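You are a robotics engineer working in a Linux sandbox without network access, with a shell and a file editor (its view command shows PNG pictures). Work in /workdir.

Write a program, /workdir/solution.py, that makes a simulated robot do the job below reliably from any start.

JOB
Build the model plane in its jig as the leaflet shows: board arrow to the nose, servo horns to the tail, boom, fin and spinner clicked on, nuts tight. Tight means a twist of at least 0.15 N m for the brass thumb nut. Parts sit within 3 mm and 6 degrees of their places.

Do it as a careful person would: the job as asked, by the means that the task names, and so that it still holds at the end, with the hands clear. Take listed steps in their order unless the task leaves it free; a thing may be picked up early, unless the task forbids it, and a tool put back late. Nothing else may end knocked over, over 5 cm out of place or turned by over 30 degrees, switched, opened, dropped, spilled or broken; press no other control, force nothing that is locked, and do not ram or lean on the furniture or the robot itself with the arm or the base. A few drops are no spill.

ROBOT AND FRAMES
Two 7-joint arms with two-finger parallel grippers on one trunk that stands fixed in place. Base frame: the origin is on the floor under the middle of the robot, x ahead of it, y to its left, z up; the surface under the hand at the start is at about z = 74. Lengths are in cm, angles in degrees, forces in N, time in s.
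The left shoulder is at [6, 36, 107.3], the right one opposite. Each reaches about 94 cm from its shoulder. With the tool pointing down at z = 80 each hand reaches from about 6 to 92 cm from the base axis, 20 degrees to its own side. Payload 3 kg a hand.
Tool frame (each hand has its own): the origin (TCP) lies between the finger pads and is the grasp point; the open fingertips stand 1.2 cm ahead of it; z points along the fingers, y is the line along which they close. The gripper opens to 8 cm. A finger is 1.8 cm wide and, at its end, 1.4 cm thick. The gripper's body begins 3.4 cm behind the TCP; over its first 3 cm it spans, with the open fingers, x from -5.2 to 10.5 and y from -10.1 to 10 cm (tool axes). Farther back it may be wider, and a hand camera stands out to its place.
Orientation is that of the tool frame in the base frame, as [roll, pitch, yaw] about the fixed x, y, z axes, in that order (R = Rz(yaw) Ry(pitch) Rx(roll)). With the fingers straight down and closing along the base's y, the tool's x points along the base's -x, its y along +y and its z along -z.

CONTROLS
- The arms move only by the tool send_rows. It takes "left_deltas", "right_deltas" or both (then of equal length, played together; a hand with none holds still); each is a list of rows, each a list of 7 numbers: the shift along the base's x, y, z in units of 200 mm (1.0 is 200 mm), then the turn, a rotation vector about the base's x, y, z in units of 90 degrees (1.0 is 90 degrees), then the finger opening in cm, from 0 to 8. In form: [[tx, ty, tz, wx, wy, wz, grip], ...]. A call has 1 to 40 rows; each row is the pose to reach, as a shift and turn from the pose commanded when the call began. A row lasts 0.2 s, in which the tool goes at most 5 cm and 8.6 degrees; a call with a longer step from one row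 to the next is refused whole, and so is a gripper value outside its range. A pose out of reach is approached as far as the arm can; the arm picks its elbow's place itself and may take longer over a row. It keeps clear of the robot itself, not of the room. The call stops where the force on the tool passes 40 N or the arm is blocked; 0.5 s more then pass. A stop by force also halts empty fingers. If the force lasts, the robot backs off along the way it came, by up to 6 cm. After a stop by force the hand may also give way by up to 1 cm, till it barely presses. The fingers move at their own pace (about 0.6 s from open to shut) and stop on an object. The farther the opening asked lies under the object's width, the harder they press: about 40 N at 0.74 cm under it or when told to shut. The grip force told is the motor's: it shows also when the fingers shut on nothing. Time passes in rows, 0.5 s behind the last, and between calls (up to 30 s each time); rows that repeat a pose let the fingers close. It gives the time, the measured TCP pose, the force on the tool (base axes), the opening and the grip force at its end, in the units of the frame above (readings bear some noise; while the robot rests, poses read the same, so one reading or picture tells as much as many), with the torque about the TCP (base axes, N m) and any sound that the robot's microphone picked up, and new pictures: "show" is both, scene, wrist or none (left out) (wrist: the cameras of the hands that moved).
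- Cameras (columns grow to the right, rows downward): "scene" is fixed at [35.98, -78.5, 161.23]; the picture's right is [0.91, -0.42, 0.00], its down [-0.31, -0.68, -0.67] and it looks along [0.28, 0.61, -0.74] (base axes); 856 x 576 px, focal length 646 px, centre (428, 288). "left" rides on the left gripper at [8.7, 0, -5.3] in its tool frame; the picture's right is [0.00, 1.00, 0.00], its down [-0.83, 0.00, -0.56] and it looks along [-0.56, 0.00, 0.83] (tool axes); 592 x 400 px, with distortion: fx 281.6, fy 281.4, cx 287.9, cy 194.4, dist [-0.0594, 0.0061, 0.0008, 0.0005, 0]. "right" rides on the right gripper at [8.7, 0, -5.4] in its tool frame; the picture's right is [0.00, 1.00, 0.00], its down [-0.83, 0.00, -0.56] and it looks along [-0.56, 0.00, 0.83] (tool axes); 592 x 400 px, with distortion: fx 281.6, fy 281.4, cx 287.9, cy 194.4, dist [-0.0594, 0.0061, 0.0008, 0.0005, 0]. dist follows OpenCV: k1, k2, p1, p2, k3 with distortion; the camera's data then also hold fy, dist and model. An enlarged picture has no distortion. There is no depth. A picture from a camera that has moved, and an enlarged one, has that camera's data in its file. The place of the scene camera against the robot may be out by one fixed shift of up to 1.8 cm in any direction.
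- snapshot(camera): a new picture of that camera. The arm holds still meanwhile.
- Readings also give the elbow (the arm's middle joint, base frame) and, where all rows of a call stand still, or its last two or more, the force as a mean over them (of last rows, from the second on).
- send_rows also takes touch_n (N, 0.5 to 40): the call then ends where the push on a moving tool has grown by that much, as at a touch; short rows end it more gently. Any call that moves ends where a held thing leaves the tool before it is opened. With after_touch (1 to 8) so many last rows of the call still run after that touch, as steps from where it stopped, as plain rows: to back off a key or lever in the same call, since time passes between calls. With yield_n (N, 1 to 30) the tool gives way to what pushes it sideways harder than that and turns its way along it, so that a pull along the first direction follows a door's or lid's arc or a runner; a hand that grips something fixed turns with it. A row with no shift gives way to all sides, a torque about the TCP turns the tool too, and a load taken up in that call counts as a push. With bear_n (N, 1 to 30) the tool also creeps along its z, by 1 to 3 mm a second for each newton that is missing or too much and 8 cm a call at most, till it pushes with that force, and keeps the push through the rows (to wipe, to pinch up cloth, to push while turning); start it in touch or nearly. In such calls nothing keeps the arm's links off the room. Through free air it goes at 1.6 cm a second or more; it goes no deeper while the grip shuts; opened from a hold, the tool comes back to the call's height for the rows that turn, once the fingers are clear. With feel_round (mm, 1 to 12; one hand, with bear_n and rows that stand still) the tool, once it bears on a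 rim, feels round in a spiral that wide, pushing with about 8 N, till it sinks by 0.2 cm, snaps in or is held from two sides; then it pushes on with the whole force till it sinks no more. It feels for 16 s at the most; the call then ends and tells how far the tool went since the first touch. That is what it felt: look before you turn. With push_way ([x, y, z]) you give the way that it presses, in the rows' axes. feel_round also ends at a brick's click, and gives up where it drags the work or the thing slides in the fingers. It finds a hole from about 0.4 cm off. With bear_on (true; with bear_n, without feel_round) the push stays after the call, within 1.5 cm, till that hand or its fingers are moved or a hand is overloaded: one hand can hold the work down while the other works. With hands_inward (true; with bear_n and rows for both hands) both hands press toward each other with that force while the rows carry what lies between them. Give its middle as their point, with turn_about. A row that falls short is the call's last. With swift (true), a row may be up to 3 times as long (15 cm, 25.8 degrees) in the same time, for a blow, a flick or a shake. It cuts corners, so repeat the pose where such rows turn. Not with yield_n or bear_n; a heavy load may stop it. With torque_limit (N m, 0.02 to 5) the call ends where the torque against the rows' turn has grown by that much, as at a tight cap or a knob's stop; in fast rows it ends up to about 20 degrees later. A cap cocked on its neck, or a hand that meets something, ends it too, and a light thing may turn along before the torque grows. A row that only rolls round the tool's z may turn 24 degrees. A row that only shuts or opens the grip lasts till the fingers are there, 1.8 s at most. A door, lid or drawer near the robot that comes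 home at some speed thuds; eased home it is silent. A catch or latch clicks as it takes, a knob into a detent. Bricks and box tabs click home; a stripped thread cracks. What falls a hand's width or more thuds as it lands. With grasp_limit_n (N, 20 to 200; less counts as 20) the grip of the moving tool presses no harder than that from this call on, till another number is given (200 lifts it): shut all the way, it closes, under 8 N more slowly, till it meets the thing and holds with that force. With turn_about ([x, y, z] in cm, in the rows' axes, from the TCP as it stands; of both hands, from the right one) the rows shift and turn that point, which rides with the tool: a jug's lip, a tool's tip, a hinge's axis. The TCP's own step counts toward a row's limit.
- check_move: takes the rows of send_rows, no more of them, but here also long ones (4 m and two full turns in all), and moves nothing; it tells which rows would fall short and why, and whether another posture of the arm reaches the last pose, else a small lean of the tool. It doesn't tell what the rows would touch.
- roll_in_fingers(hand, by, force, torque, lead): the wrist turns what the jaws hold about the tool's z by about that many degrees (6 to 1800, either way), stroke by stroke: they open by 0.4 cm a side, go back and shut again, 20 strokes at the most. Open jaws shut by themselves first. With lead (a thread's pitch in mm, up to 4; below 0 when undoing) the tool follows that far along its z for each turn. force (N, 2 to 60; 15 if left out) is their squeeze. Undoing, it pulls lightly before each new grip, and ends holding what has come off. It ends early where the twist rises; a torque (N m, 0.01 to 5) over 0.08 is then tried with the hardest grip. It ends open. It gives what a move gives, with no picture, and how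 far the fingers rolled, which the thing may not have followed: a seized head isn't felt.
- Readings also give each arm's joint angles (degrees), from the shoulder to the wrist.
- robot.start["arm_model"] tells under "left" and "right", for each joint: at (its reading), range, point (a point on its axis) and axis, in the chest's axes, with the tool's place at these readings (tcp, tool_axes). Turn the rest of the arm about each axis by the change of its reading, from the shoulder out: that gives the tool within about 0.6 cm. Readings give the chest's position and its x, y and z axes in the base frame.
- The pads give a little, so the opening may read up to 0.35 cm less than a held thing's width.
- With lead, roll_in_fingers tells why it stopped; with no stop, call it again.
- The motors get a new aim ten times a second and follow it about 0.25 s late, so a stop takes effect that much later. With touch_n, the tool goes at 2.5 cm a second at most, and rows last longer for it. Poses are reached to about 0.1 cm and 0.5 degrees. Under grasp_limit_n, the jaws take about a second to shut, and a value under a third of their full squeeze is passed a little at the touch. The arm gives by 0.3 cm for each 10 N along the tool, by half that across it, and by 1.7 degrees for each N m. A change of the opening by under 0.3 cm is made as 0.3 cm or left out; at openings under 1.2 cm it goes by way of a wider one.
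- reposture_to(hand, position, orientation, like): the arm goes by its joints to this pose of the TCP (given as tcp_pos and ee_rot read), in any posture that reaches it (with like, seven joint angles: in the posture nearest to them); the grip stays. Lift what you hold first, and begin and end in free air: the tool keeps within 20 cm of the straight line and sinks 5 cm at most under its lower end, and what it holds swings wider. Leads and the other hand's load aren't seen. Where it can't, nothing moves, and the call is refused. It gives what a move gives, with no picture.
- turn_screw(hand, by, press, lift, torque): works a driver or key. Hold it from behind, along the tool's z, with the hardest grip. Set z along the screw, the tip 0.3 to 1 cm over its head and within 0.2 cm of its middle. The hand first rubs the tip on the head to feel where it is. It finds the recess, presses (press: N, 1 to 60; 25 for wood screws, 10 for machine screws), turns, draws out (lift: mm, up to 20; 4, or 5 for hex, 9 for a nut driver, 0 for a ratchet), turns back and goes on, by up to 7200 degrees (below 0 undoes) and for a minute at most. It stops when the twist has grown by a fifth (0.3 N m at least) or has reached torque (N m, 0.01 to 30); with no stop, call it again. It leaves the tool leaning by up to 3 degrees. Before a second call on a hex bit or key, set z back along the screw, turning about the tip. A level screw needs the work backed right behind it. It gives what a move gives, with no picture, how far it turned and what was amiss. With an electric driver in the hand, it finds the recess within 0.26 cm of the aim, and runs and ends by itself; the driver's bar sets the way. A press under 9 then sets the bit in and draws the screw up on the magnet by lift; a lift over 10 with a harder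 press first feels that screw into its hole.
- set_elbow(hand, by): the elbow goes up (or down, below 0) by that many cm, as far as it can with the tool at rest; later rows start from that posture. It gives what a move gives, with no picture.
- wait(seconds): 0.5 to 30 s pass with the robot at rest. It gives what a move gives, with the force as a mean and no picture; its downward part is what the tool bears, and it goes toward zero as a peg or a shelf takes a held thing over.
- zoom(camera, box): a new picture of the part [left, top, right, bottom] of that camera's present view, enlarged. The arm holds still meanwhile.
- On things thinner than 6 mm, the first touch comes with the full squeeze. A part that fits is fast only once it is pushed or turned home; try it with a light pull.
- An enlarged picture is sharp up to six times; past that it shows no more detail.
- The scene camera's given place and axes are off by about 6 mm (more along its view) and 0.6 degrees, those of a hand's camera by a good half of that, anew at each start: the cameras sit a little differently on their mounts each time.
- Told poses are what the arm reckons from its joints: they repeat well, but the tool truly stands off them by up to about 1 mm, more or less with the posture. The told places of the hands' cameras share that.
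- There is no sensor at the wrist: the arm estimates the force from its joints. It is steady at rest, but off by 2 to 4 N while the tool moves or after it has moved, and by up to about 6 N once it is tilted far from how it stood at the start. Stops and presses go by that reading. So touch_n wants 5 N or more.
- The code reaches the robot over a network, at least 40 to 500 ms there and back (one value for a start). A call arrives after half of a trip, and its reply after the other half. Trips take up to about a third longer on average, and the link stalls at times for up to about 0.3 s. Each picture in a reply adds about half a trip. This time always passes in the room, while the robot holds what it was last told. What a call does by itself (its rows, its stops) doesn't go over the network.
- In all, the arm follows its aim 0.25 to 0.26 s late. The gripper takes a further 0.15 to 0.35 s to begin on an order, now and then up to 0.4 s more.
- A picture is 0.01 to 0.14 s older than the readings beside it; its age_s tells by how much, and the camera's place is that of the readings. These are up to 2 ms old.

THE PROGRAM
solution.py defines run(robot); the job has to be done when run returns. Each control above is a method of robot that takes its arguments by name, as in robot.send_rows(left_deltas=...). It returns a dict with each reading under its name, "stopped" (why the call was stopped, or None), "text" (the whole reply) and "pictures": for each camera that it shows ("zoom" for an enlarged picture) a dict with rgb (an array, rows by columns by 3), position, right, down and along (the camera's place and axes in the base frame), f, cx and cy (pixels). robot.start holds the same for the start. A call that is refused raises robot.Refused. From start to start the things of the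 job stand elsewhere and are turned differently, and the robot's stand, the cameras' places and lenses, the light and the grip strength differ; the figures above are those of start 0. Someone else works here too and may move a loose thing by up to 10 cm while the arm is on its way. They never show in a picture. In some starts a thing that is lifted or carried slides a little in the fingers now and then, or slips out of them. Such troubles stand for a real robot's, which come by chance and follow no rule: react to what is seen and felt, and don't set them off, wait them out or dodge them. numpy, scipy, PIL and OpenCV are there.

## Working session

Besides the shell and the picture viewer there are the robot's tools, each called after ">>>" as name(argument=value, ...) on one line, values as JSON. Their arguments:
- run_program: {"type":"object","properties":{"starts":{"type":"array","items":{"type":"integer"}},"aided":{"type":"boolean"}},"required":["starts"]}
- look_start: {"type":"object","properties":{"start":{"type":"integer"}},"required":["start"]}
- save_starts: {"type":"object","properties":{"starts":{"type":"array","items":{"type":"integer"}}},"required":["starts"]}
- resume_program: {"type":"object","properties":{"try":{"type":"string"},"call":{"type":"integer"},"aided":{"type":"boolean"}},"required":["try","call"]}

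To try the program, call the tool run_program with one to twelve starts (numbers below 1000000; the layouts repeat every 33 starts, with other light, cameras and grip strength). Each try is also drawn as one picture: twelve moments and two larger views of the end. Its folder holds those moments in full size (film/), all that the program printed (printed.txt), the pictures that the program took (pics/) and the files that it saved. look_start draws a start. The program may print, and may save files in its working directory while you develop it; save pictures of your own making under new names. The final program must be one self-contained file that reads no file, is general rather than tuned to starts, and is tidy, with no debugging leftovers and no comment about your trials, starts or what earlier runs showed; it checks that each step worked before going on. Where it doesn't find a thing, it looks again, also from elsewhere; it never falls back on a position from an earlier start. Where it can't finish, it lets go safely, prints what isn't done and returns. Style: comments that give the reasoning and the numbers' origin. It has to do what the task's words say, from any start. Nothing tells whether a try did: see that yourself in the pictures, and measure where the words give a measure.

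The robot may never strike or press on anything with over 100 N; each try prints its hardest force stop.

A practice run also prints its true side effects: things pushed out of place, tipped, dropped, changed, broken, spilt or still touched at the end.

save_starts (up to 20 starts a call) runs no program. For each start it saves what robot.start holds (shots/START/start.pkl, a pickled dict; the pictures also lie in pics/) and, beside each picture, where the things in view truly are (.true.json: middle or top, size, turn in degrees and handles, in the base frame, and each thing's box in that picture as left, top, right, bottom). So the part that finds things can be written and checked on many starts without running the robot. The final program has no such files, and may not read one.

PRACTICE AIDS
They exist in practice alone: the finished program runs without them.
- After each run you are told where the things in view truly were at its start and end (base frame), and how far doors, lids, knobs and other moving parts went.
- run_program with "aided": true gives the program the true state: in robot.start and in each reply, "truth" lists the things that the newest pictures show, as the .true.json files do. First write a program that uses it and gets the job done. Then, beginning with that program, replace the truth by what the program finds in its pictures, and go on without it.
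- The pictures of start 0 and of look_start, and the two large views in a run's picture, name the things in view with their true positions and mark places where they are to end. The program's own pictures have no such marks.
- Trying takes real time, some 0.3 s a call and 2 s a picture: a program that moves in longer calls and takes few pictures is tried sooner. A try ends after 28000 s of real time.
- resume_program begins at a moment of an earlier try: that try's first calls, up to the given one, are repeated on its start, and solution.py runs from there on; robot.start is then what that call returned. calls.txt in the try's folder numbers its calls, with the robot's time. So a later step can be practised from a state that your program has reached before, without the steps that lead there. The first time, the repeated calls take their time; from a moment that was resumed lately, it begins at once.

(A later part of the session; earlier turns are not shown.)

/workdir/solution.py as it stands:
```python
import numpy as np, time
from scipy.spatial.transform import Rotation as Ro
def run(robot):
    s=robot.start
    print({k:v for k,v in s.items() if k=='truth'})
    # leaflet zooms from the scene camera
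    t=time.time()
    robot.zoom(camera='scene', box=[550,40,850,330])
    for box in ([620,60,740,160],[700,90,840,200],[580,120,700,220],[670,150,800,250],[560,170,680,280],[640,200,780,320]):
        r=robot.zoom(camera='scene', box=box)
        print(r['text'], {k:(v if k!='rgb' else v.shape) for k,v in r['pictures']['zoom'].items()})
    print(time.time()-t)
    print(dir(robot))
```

View /workdir/runs/003_start2/film.png

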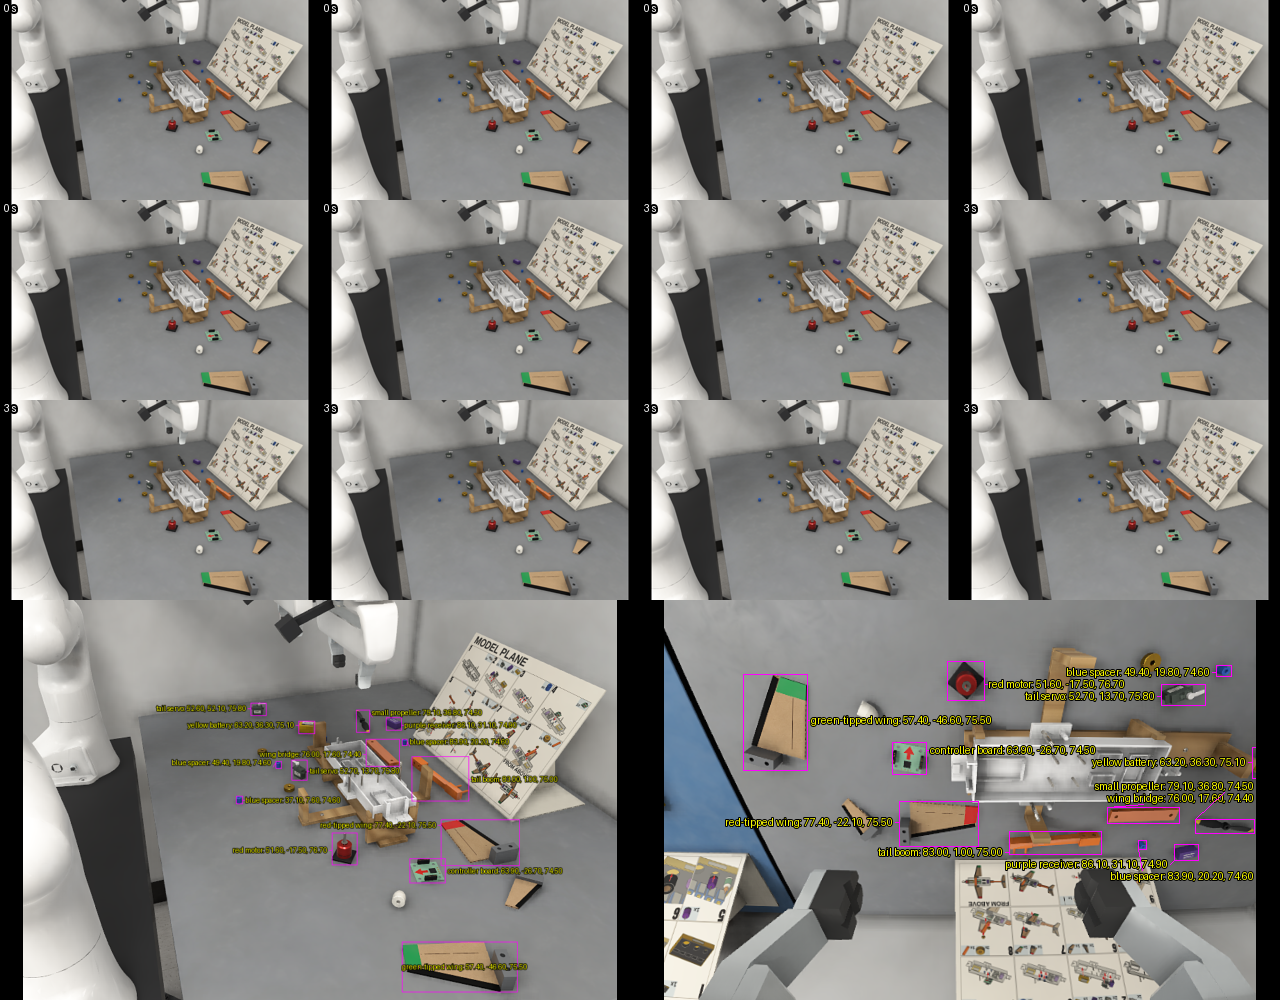

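View /workdir/runs/003_start2/pics/001_zoom.png

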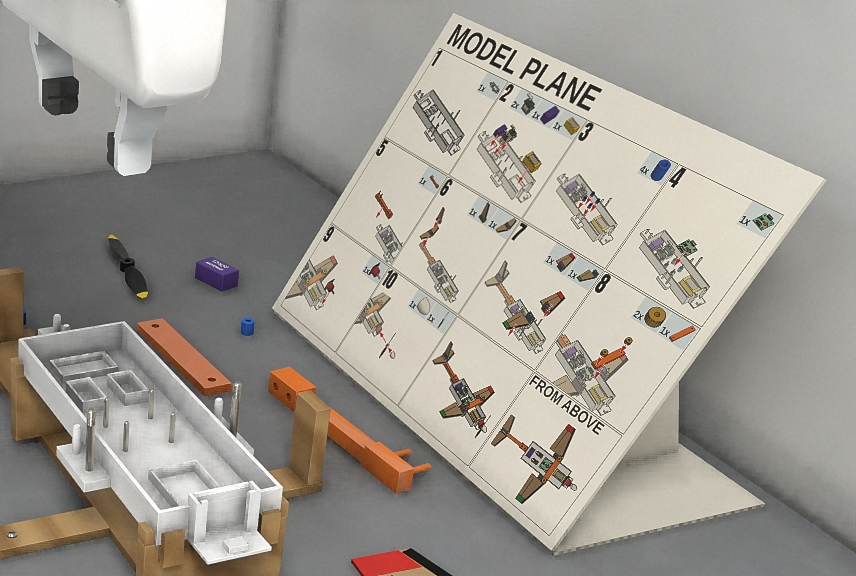

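View /workdir/runs/003_start2/pics/002_zoom.png

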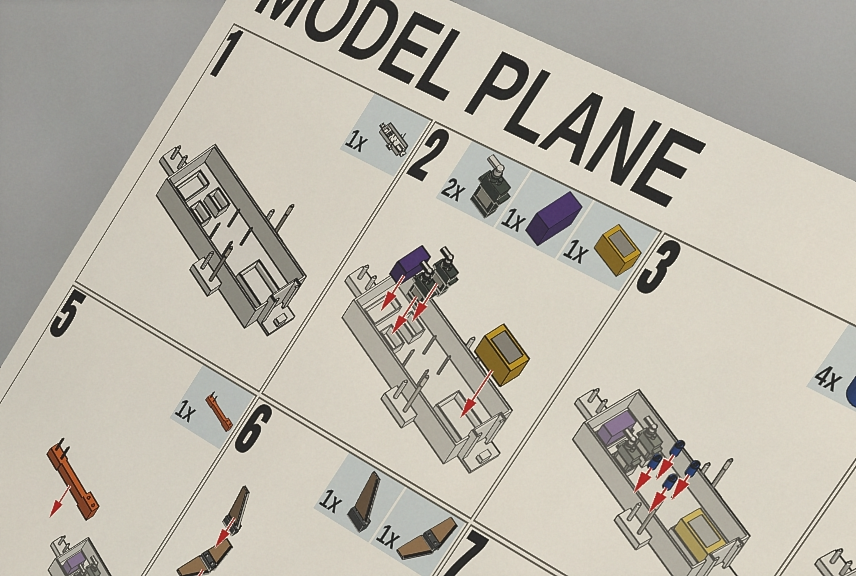

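```bash
mkdir -p /workdir/dev; cd /workdir; cat > dev/base0.py <<'EOF'
import numpy as np, time, cv2, pickle
from scipy.spatial.transform import Rotation as Ro
DOWN=np.array([[-1,0,0],[0,1,0],[0,0,-1.]])
def Rz(a): return Ro.from_euler('z',a,degrees=True).as_matrix()
def Ry(a): return Ro.from_euler('y',a,degrees=True).as_matrix()
def Rx(a): return Ro.from_euler('x',a,degrees=True).as_matrix()
class Arm:
    def __init__(s,robot,side):
        s.r=robot; s.side=side; s.upd(robot.start); s.p=s.mp.copy(); s.R=s.mR.copy(); s.g=8.0
    def upd(s,d):
        s.d=d; k=s.side
        s.mp=np.array(d[k+'_tcp_pos']); s.mR=Ro.from_euler('xyz',d[k+'_ee_rot'],degrees=True).as_matrix()
        s.f=np.array(d[k+'_contact_force']); s.gap=d[k+'_finger_gap']; s.q=d[k+'_joint angles']
    def go(s,p=None,R=None,g=None,v=4.0,w=8.0,hold=0,**kw):
        p=s.p if p is None else np.array(p,float); R=s.R if R is None else R; g=s.g if g is None else g
        rv=Ro.from_matrix(R@s.R.T).as_rotvec(degrees=True); d=p-s.p
        n=max(1,int(np.ceil(max(np.linalg.norm(d)/v,np.linalg.norm(rv)/w))))
        if n+hold>40:
            s.go(s.p+d/2,Ro.from_rotvec(rv/2,degrees=True).as_matrix()@s.R,g,v,w); return s.go(p,R,g,v,w,hold,**kw)
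        rows=[[*(d*min(1,i/n)/20),*(rv*min(1,i/n)/90),g] for i in range(1,n+1+hold)]
        o=s.r.send_rows(**{s.side+'_deltas':[[float(x) for x in r] for r in rows]},**kw)
        s.upd(o); s.g=g
        if o['stopped']: print('STOP',o['stopped']); s.p=s.mp.copy(); s.R=s.mR.copy()
        else: s.p=p; s.R=R
        return o
CAM=np.array([8.7,0,-5.3]); ALONG=np.array([-.56,0,.83])
def look_pose(target,dist,yaw=0,tilt=0):
    """tool pose such that the camera looks at target from dist; tilt 0 = camera straight down, positive = looks forward"""
    R=Rz(yaw)@Ry(34-tilt)@DOWN
    c=np.array(target)-R@ALONG*dist
    return c-R@CAM,R
EOF
cat > dev/e1.py <<'EOF'
def run(robot):
    R=Arm(robot,'right'); L=Arm(robot,'left')
    t=time.time()
    L.go([45,45,110]); print(L.d['text'])
    p,Rm=look_pose([97,0,90],38,0,65); print(p)
    R.go(p,Rm); print(R.d['text'])
    robot.snapshot(camera='right')
    print(time.time()-t)
    for j in range(3):
        for i in range(3):
            robot.zoom(camera='right',box=[90+i*130,60+j*88,90+i*130+148,60+j*88+100])
    print(time.time()-t)
    for yaw,tilt in ((0,0),(0,34)):
        p,Rm=look_pose([64,0,80],30,yaw,tilt); print(p)
        R.go(p,Rm); print(R.d['text'])
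        robot.snapshot(camera='right')
        for i in range(3):
            robot.zoom(camera='right',box=[70+i*140,120,70+i*140+197,120+133])
    print(time.time()-t)
EOF
cat dev/base0.py dev/e1.py > solution.py
```

```text
(no output)
```

>>> run_program(starts=[2], aided=true)

```text
start 2: the program ran to its end; ended at 18 s after 22 calls; force stops 0; side effects: none; picture: runs/004_start2/film.png
truly, at the start (base frame, cm): yellow battery middle [63.2, 36.3, 75.1], turned 150.0 degrees; purple receiver middle [86.1, 31.1, 74.9], turned -164.0 degrees; tail servo middle [52.7, 13.7, 75.8], turned -65.0 degrees; tail servo middle [52.6, 52.1, 75.8], turned 159.0 degrees; blue spacer middle [37.1, 7.6, 74.6], turned -17.0 degrees; blue spacer middle [49.4, 19.8, 74.6], turned 113.0 degrees; blue spacer middle [83.9, 20.2, 74.6], turned 163.0 degrees; blue spacer middle [64.9, 29.3, 74.6], turned 132.0 degrees; controller board middle [63.9, -26.7, 74.5], turned 167.0 degrees; cardboard tailplane middle [69.6, 8.0, 74.6], turned 3.0 degrees; green-tipped wing middle [57.4, -46.6, 75.5], turned -109.0 degrees; red-tipped wing middle [77.4, -22.1, 75.5], turned -3.0 degrees; wing bridge middle [76.0, 17.6, 74.4], turned 1.0 degrees; red motor middle [51.6, -17.5, 76.7], turned -39.0 degrees; small propeller middle [79.1, 36.8, 74.5], turned -101.0 degrees; tail boom middle [83.0, 1.0, 75.0], turned 95.0 degrees
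truly, at the end (base frame, cm): yellow battery middle [63.2, 36.3, 75.1], turned 150.0 degrees; purple receiver middle [86.1, 31.1, 74.9], turned -164.0 degrees; tail servo middle [52.7, 13.7, 75.8], turned -65.0 degrees; tail servo middle [52.6, 52.1, 75.8], turned 159.0 degrees; blue spacer middle [37.1, 7.6, 74.6], turned -17.0 degrees; blue spacer middle [49.4, 19.8, 74.6], turned 113.0 degrees; blue spacer middle [83.9, 20.2, 74.6], turned 163.0 degrees; blue spacer middle [64.9, 29.3, 74.6], turned 132.0 degrees; controller board middle [63.9, -26.7, 74.5], turned 167.0 degrees; cardboard tailplane middle [69.6, 8.0, 74.6], turned 3.0 degrees; green-tipped wing middle [57.4, -46.6, 75.5], turned -109.0 degrees; red-tipped wing middle [77.4, -22.1, 75.5], turned -3.0 degrees; wing bridge middle [76.0, 17.6, 74.4], turned 1.0 degrees; red motor middle [51.6, -17.5, 76.7], turned -39.0 degrees; small propeller middle [79.1, 36.8, 74.5], turned -101.0 degrees; tail boom middle [83.0, 1.0, 75.0], turned 95.0 degrees
4.95, 110.07]
left_ee_rot: [180.0, 0.0, 180.0]
left_contact_force: [-1.5, -1.5, 2.4]
left_ft_torque: [0.24, -0.24, -0.02]
left_finger_gap: 8.0
left_grasp_force: 0.1
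left_joint angles: [-3.4, -27.5, -8.6, 141.7, -4.4, 65.7, -9.2]
left_elbow: [-1.41, 36.8, 139.11]
right_tcp_pos: [72.64, 0.05, 106.1]
right_ee_rot: [-179.8, 30.8, -180.0]
right_contact_force: [-0.7, -0.2, 1.3]
right_ft_torque: [0.17, -0.18, -0.19]
right_finger_gap: 8.0
right_grasp_force: 0.1
right_joint angles: [24.0, 26.4, 7.3, 92.2, -30.3, 38.2, 50.1]
right_elbow: [25.1, -26.3, 132.01]
right joints allow a turn about the tool's z of: [110.0, -270.0]
chest position: [-0.04, -0.02, 107.31]
chest axes: [[1.0, 0.0, 0.0003], [0.0, 1.0, 0.0002], [-0.0003, -0.0002, 1.0]]
2.549175500869751
6.691410303115845
[ 68.24497657   0.         100.77859894]
t: 12.0
left_tcp_pos: [45.02, 44.95, 110.05]
left_ee_rot: [180.0, 0.0, 180.0]
left_contact_force: [0.6, -2.3, 2.1]
left_ft_torque: [0.32, -0.05, 0.01]
left_finger_gap: 8.0
left_grasp_force: 0.1
left_joint angles: [-3.4, -27.5, -8.6, 141.7, -4.3, 65.7, -9.2]
left_elbow: [-1.41, 36.8, 139.11]
right_tcp_pos: [69.06, -0.09, 101.94]
right_ee_rot: [-179.9, -18.5, 180.0]
right_contact_force: [-0.3, 1.2, 0.0]
right_ft_torque: [0.03, -0.32, -0.01]
right_finger_gap: 8.0
right_grasp_force: 0.1
right_joint angles: [23.2, 63.4, 14.6, 24.8, -3.7, 108.6, 31.0]
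right_elbow: [34.4, -21.51, 114.3]
right hand out of reach, approached as far as the arm can: row 8 (row 8: the arm is stretched; short by 0.7 cm and 8.0 degrees)
right joints allow a turn about the tool's z of: [90.0, -240.0]
chest position: [-0.01, 0.0, 107.31]
chest axes: [[1.0, 0.0, 0.0], [0.0, 1.0, 0.0], [0.0, 0.0, 1.0]]
[55.9  0.  99.6]
t: 15.9
left_tcp_pos: [45.08, 44.91, 110.03]
left_ee_rot: [180.0, -0.1, 180.0]
left_contact_force: [-0.3, -0.3, 1.7]
left_ft_torque: [0.06, -0.03, 0.06]
left_finger_gap: 8.0
left_grasp_force: 0.0
left_joint angles: [-3.3, -27.4, -8.6, 141.6, -4.3, 65.7, -9.2]
left_elbow: [-1.41, 36.8, 139.11]
right_tcp_pos: [56.83, -0.12, 100.8]
right_ee_rot: [-179.8, 15.7, -179.8]
right_contact_force: [0.0, -0.1, 1.2]
right_ft_torque: [0.15, -0.28, -0.17]
right_finger_gap: 8.0
right_grasp_force: 0.1
right_joint angles: [25.0, 11.3, 12.1, 117.5, -18.5, 40.2, 49.5]
right_elbow: [18.09, -28.5, 136.7]
right joints allow a turn about the tool's z of: [70.0, -280.0]
chest position: [0.01, -0.01, 107.31]
chest axes: [[1.0, -0.0001, -0.0002], [0.0001, 1.0, 0.0], [0.0002, 0.0, 1.0]]
12.922163248062134
```

```bash
cd /workdir; ls runs/004_start2/pics | grep png; cat runs/004_start2/calls.txt
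```

```text
000_left.png
000_right.png
000_scene.png
004_right.png
005_zoom.png
006_zoom.png
007_zoom.png
008_zoom.png
009_zoom.png
010_zoom.png
011_zoom.png
012_zoom.png
013_zoom.png
016_right.png
017_zoom.png
018_zoom.png
019_zoom.png
021_right.png
022_zoom.png
023_zoom.png
025_zoom.png
1 2.7 s send_rows
2 5.0 s send_rows
3 5.3 s snapshot
4 5.8 s zoom
5 6.2 s zoom
6 6.7 s zoom
7 7.1 s zoom
8 7.5 s zoom
9 8.0 s zoom
10 8.4 s zoom
11 8.9 s zoom
12 9.3 s zoom
13 12.0 s send_rows
14 12.3 s snapshot
15 12.7 s zoom
16 13.2 s zoom
17 13.6 s zoom
18 15.9 s send_rows
19 16.2 s snapshot
20 16.7 s zoom
21 17.1 s zoom
22 17.5 s zoom
```

View /workdir/runs/004_start2/pics/001_right.png

```text
The path /workdir/runs/004_start2/pics/001_right.png does not exist. Please provide a valid path.
```

```bash
cd /workdir; cat > dev/mont.py <<'EOF'
import sys,cv2,numpy as np
# usage: mont.py out cols scale files...
out,cols,sc=sys.argv[1],int(sys.argv[2]),float(sys.argv[3]); ims=[]
for f in sys.argv[4:]:
    im=cv2.imread(f)
    if im is None: continue
    im=cv2.resize(im,None,fx=sc,fy=sc,interpolation=cv2.INTER_AREA if sc<1 else cv2.INTER_CUBIC)
    cv2.putText(im,f.split('/')[-1][:-4],(4,14),0,0.45,(0,255,255),1); ims.append(im)
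h=max(i.shape[0] for i in ims); w=max(i.shape[1] for i in ims)
rows=(len(ims)+cols-1)//cols; o=np.zeros((rows*h,cols*w,3),np.uint8)
for k,im in enumerate(ims): o[k//cols*h:k//cols*h+im.shape[0],k%cols*w:k%cols*w+im.shape[1]]=im
cv2.imwrite('/workdir/view/'+out+'.png',o)
EOF
P=runs/004_start2/pics; python3 dev/mont.py a 3 1 $P/00[5-9]_zoom.png $P/01[0-3]_zoom.png; python3 -c "
import cv2
cv2.imwrite('view/a.png',cv2.imread('view/a.png')[::-1,::-1])"; python3 dev/mont.py b 2 1 $P/004_right.png $P/016_right.png $P/021_right.png $P/01[789]_zoom.png
```

```text
(no output)
```

View /workdir/view/b.png

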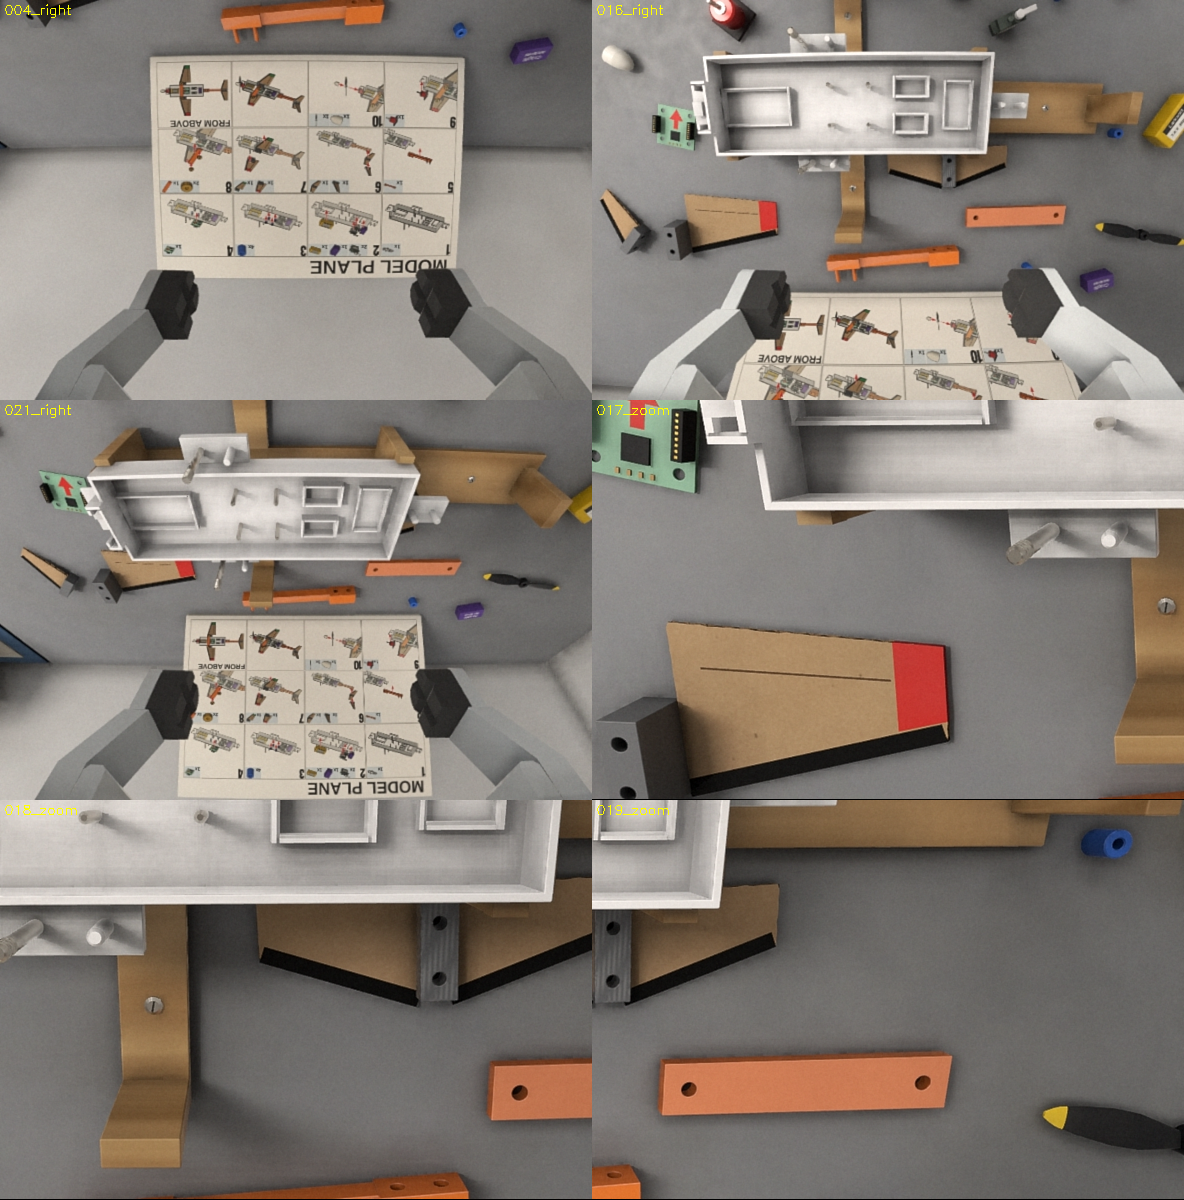

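```bash
cd /workdir; cat > dev/e1.py <<'EOF'
def run(robot):
    R=Arm(robot,'right'); L=Arm(robot,'left')
    L.go([45,45,110])
    p,Rm=look_pose([97,0,90],38,0,65)
    R.go(p,Rm)
    for j in (2,1,0):
        for i in (3,2,1,0):
            cx=195+i*76.5; cy=95+j*65.5
            o=robot.zoom(camera='right',box=[cx-49,cy-33,cx+49,cy+33])
            cv2.imwrite(f'leaf{2-j}{3-i}.png',o['pictures']['zoom']['rgb'][::-1,::-1,::-1])
EOF
cat dev/base0.py dev/e1.py > solution.py
```

```text
(no output)
```

>>> run_program(starts=[2])

```text
start 2: the program ran to its end; ended at 11 s after 14 calls; force stops 0; side effects: none; picture: runs/005_start2/film.png
truly, at the start (base frame, cm): yellow battery middle [63.2, 36.3, 75.1], turned 150.0 degrees; purple receiver middle [86.1, 31.1, 74.9], turned -164.0 degrees; tail servo middle [52.7, 13.7, 75.8], turned -65.0 degrees; tail servo middle [52.6, 52.1, 75.8], turned 159.0 degrees; blue spacer middle [37.1, 7.6, 74.6], turned -17.0 degrees; blue spacer middle [49.4, 19.8, 74.6], turned 113.0 degrees; blue spacer middle [83.9, 20.2, 74.6], turned 163.0 degrees; blue spacer middle [64.9, 29.3, 74.6], turned 132.0 degrees; controller board middle [63.9, -26.7, 74.5], turned 167.0 degrees; cardboard tailplane middle [69.6, 8.0, 74.6], turned 3.0 degrees; green-tipped wing middle [57.4, -46.6, 75.5], turned -109.0 degrees; red-tipped wing middle [77.4, -22.1, 75.5], turned -3.0 degrees; wing bridge middle [76.0, 17.6, 74.4], turned 1.0 degrees; red motor middle [51.6, -17.5, 76.7], turned -39.0 degrees; small propeller middle [79.1, 36.8, 74.5], turned -101.0 degrees; tail boom middle [83.0, 1.0, 75.0], turned 95.0 degrees
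truly, at the end (base frame, cm): yellow battery middle [63.2, 36.3, 75.1], turned 150.0 degrees; purple receiver middle [86.1, 31.1, 74.9], turned -164.0 degrees; tail servo middle [52.7, 13.7, 75.8], turned -65.0 degrees; tail servo middle [52.6, 52.1, 75.8], turned 159.0 degrees; blue spacer middle [37.1, 7.6, 74.6], turned -17.0 degrees; blue spacer middle [49.4, 19.8, 74.6], turned 113.0 degrees; blue spacer middle [83.9, 20.2, 74.6], turned 163.0 degrees; blue spacer middle [64.9, 29.3, 74.6], turned 132.0 degrees; controller board middle [63.9, -26.7, 74.5], turned 167.0 degrees; cardboard tailplane middle [69.6, 8.0, 74.6], turned 3.0 degrees; green-tipped wing middle [57.4, -46.6, 75.5], turned -109.0 degrees; red-tipped wing middle [77.4, -22.1, 75.5], turned -3.0 degrees; wing bridge middle [76.0, 17.6, 74.4], turned 1.0 degrees; red motor middle [51.6, -17.5, 76.7], turned -39.0 degrees; small propeller middle [79.1, 36.8, 74.5], turned -101.0 degrees; tail boom middle [83.0, 1.0, 75.0], turned 95.0 degrees
```

```bash
cd /workdir; ls runs/005_start2; P=runs/005_start2; python3 dev/mont.py a 3 1.1 $P/leaf0?.png $P/leaf1[01].png;  python3 dev/mont.py b 3 1.1 $P/leaf1[23].png $P/leaf2?.png
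```

```text
calls.txt
film
film.png
leaf00.png
leaf01.png
leaf02.png
leaf03.png
leaf10.png
leaf11.png
leaf12.png
leaf13.png
leaf20.png
leaf21.png
leaf22.png
leaf23.png
pics
printed.txt
solution.py
```

View /workdir/view/a.png

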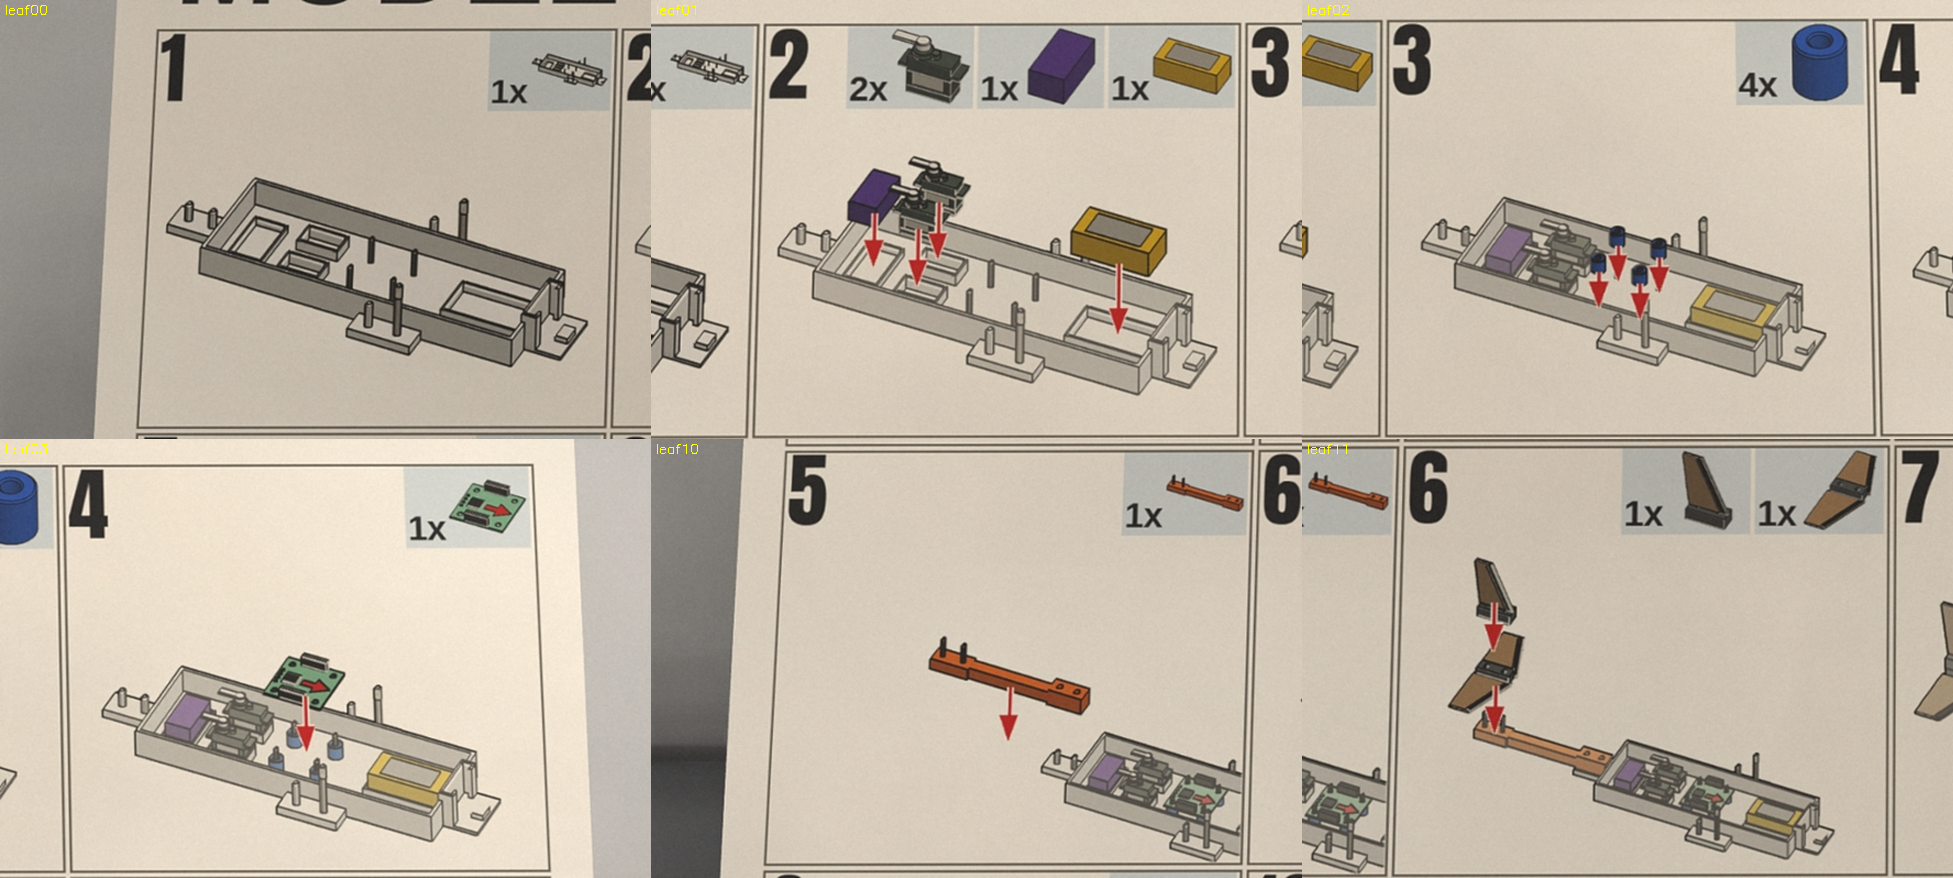

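View /workdir/view/b.png

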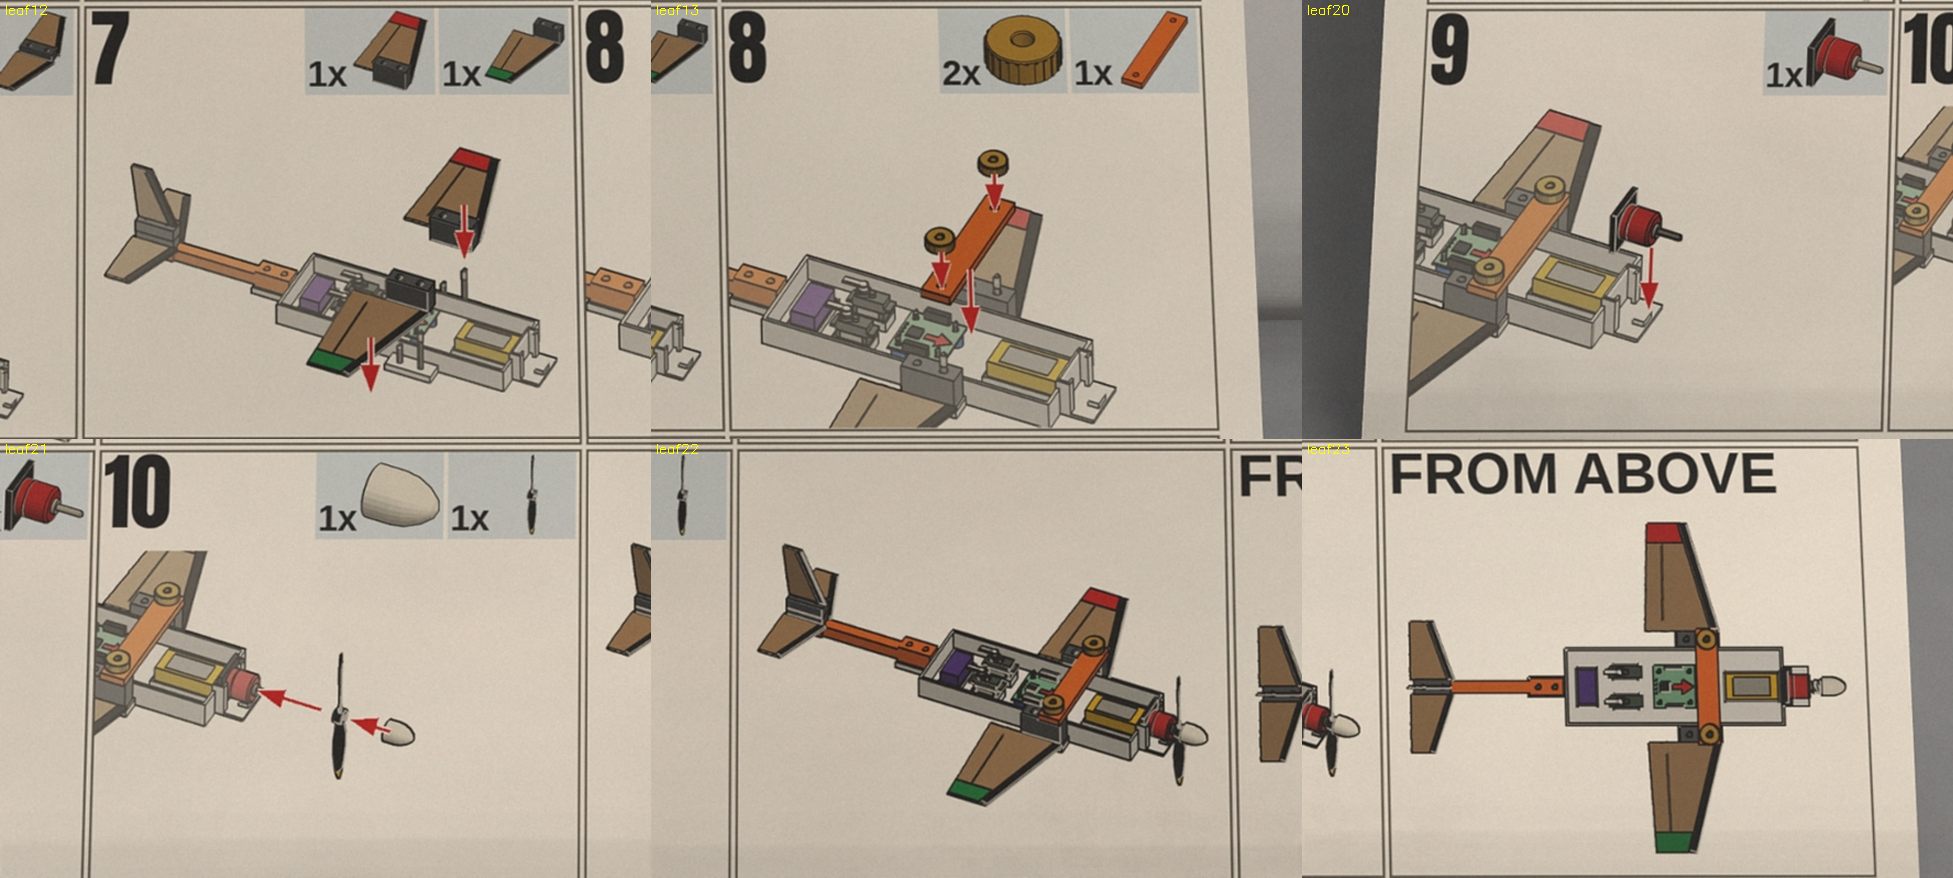

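```bash
cd /workdir; python3 -c "
import json
from collections import defaultdict
D=defaultdict(list)
for i in range(12):
    seen=set()
    for c in ('scene','left','right'):
        for t in json.load(open(f'shots/{i}/pics/000_{c}.true.json'))['things']:
            k=(t['name'],tuple(t['centre']))
            if k in seen: continue
            seen.add(k); D[t['name']].append((i,t['centre'][0],t['centre'][1],int(t['yaw']),t['tilt'],t['size']))
for n,v in D.items():
    print(n,set(tuple(x[5]) for x in v)); print('  ',' '.join(f'{x[0]}:({x[1]:.0f},{x[2]:.0f},{x[3]}'+(f',T{x[4]})' if x[4] else ')') for x in v))
"
```

```text
yellow battery {(6.2, 3.0, 2.2)}
   0:(73,44,67) 1:(44,24,174) 2:(63,36,150) 3:(59,51,-63) 4:(70,43,-130) 5:(48,22,-3) 6:(70,37,-68) 7:(62,40,-74) 8:(77,33,142) 9:(63,30,153) 10:(53,15,100) 11:(64,32,72)
purple receiver {(2.2, 4.0, 1.8)}
   0:(49,10,133) 1:(82,25,-25) 2:(86,31,-164) 3:(45,21,-129) 4:(79,12,-3) 5:(51,48,-169) 6:(69,46,-104) 7:(41,23,-87) 8:(40,13,-54) 9:(79,30,-35) 10:(66,48,-114) 11:(53,5,4)
tail servo {(4.4, 1.3, 3.6)}
   0:(44,18,86) 0:(57,8,-89) 1:(48,39,-45) 1:(69,24,67) 2:(53,14,-65) 2:(53,52,159) 3:(68,49,-128) 3:(39,20,142) 4:(48,44,-128) 4:(50,25,175) 5:(64,34,-175) 5:(48,29,122) 6:(32,36,120) 6:(63,47,-137) 7:(53,19,159) 7:(49,42,-9) 8:(49,49,-153) 8:(40,20,-18) 9:(59,40,-163) 9:(82,4,-173) 10:(60,42,88) 10:(67,22,139) 11:(47,6,115) 11:(44,25,-178)
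blue spacer {(1.2, 1.2, 1.3)}
   0:(41,38,119) 0:(55,17,-92) 0:(62,28,-93) 0:(76,3,18) 1:(52,25,78) 1:(52,17,59) 1:(51,10,-142) 1:(50,29,-15) 2:(37,8,-17) 2:(49,20,113) 2:(84,20,163) 2:(65,29,132) 3:(79,36,164) 3:(75,25,65) 3:(76,4,-87) 3:(62,-20,111) 4:(71,7,73) 4:(55,49,-165) 4:(42,-2,50) 4:(78,3,-76) 5:(66,41,103) 5:(48,-9,-28) 5:(59,37,-22) 5:(79,14,-146) 6:(82,10,-148) 6:(40,23,45) 7:(51,28,-134) 7:(68,29,30) 7:(46,36,55) 7:(73,10,146) 8:(54,26,38) 8:(51,56,-96) 8:(37,34,109) 8:(69,30,50) 9:(55,-1,81) 9:(68,24,58) 9:(52,18,-42) 9:(86,-5,-120) 10:(56,10,-102) 10:(40,5,-90) 10:(57,35,141) 10:(57,-16,47) 11:(47,14,103) 11:(81,5,156) 11:(77,-0,4) 11:(46,-27,-64)
controller board {(5.0, 5.0, 1.1)}
   0:(71,-17,46) 1:(61,-39,-91) 2:(64,-27,167) 3:(65,-28,-25) 4:(72,-46,-74) 5:(66,-32,19) 6:(73,-26,41) 7:(39,-22,-144) 8:(50,-32,-111) 9:(67,-41,84) 10:(61,-23,-173) 11:(76,-18,45)
cardboard tailplane {(5.2, 15.2, 1.2)}
   0:(52,30,-92) 1:(54,51,45) 2:(70,8,3) 3:(60,37,143) 4:(92,39,-3) 5:(59,24,8) 6:(55,44,-2) 7:(77,52,130) 8:(64,45,-45) 10:(74,59,-115) 11:(50,47,111)
green-tipped wing {(8.8, 14.4, 3.0)}
   0:(60,-48,29) 1:(37,-7,-92) 2:(57,-47,-109) 3:(49,-29,-100) 4:(46,-32,52) 5:(48,-19,-115) 6:(33,-30,-46) 7:(55,-26,-96) 8:(47,-12,-116) 9:(56,-26,98) 10:(34,-6,-153) 11:(46,-42,-69)
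red-tipped wing {(8.8, 14.4, 3.0)}
   0:(80,-41,-157) 1:(61,-24,-159) 2:(77,-22,-3) 3:(81,-22,32) 4:(66,-28,84) 5:(78,-25,175) 6:(75,-13,-109) 7:(46,-42,-178) 8:(63,-44,-168) 9:(78,-25,145) 10:(76,-26,-142) 11:(77,-37,-16)
wing bridge {(2.6, 13.4, 0.8)}
   0:(82,-24,7) 1:(70,12,167) 2:(76,18,1) 3:(79,20,-1) 4:(78,26,-23) 5:(92,35,37) 6:(75,10,-140) 7:(73,29,-1) 8:(80,2,18) 9:(75,16,4) 10:(73,20,-170) 11:(91,25,0)
red motor {(3.8, 3.8, 5.5)}
   0:(47,-2,107) 1:(45,-20,155) 2:(52,-18,-39) 3:(50,4,-12) 4:(42,-10,122) 5:(84,-11,-61) 6:(60,-20,-170) 7:(47,-9,159) 8:(69,-6,-117) 9:(56,-15,-77) 10:(51,-14,-30) 11:(41,-3,160)
small propeller {(15.2, 1.7, 1.0)}
   0:(85,30,-151) 1:(80,42,139) 2:(79,37,-101) 3:(81,47,-60) 4:(57,35,-110) 5:(80,5,-155) 6:(93,41,-104) 7:(80,24,-115) 8:(82,48,165) 9:(72,42,35) 10:(79,40,24) 11:(80,18,98)
tail boom {(17.8, 2.0, 3.8)}
   0:(68,12,-88) 1:(63,34,23,T90) 2:(83,1,95,T90) 3:(92,26,-65,T90) 4:(71,23,-94) 5:(78,25,-43,T90) 6:(77,27,-88,T90) 7:(75,-12,71,T90) 8:(71,14,-63,T90) 9:(92,28,-97,T90) 10:(40,28,101,T90) 11:(70,19,-87)
cardboard fin {(5.2, 1.8, 8.0)}
   6:(54,-37,-107,T96) 9:(57,-44,-11,T96)
brass thumb nut {(2.4, 2.4, 1.3)}
   6:(46,-15,143)
```

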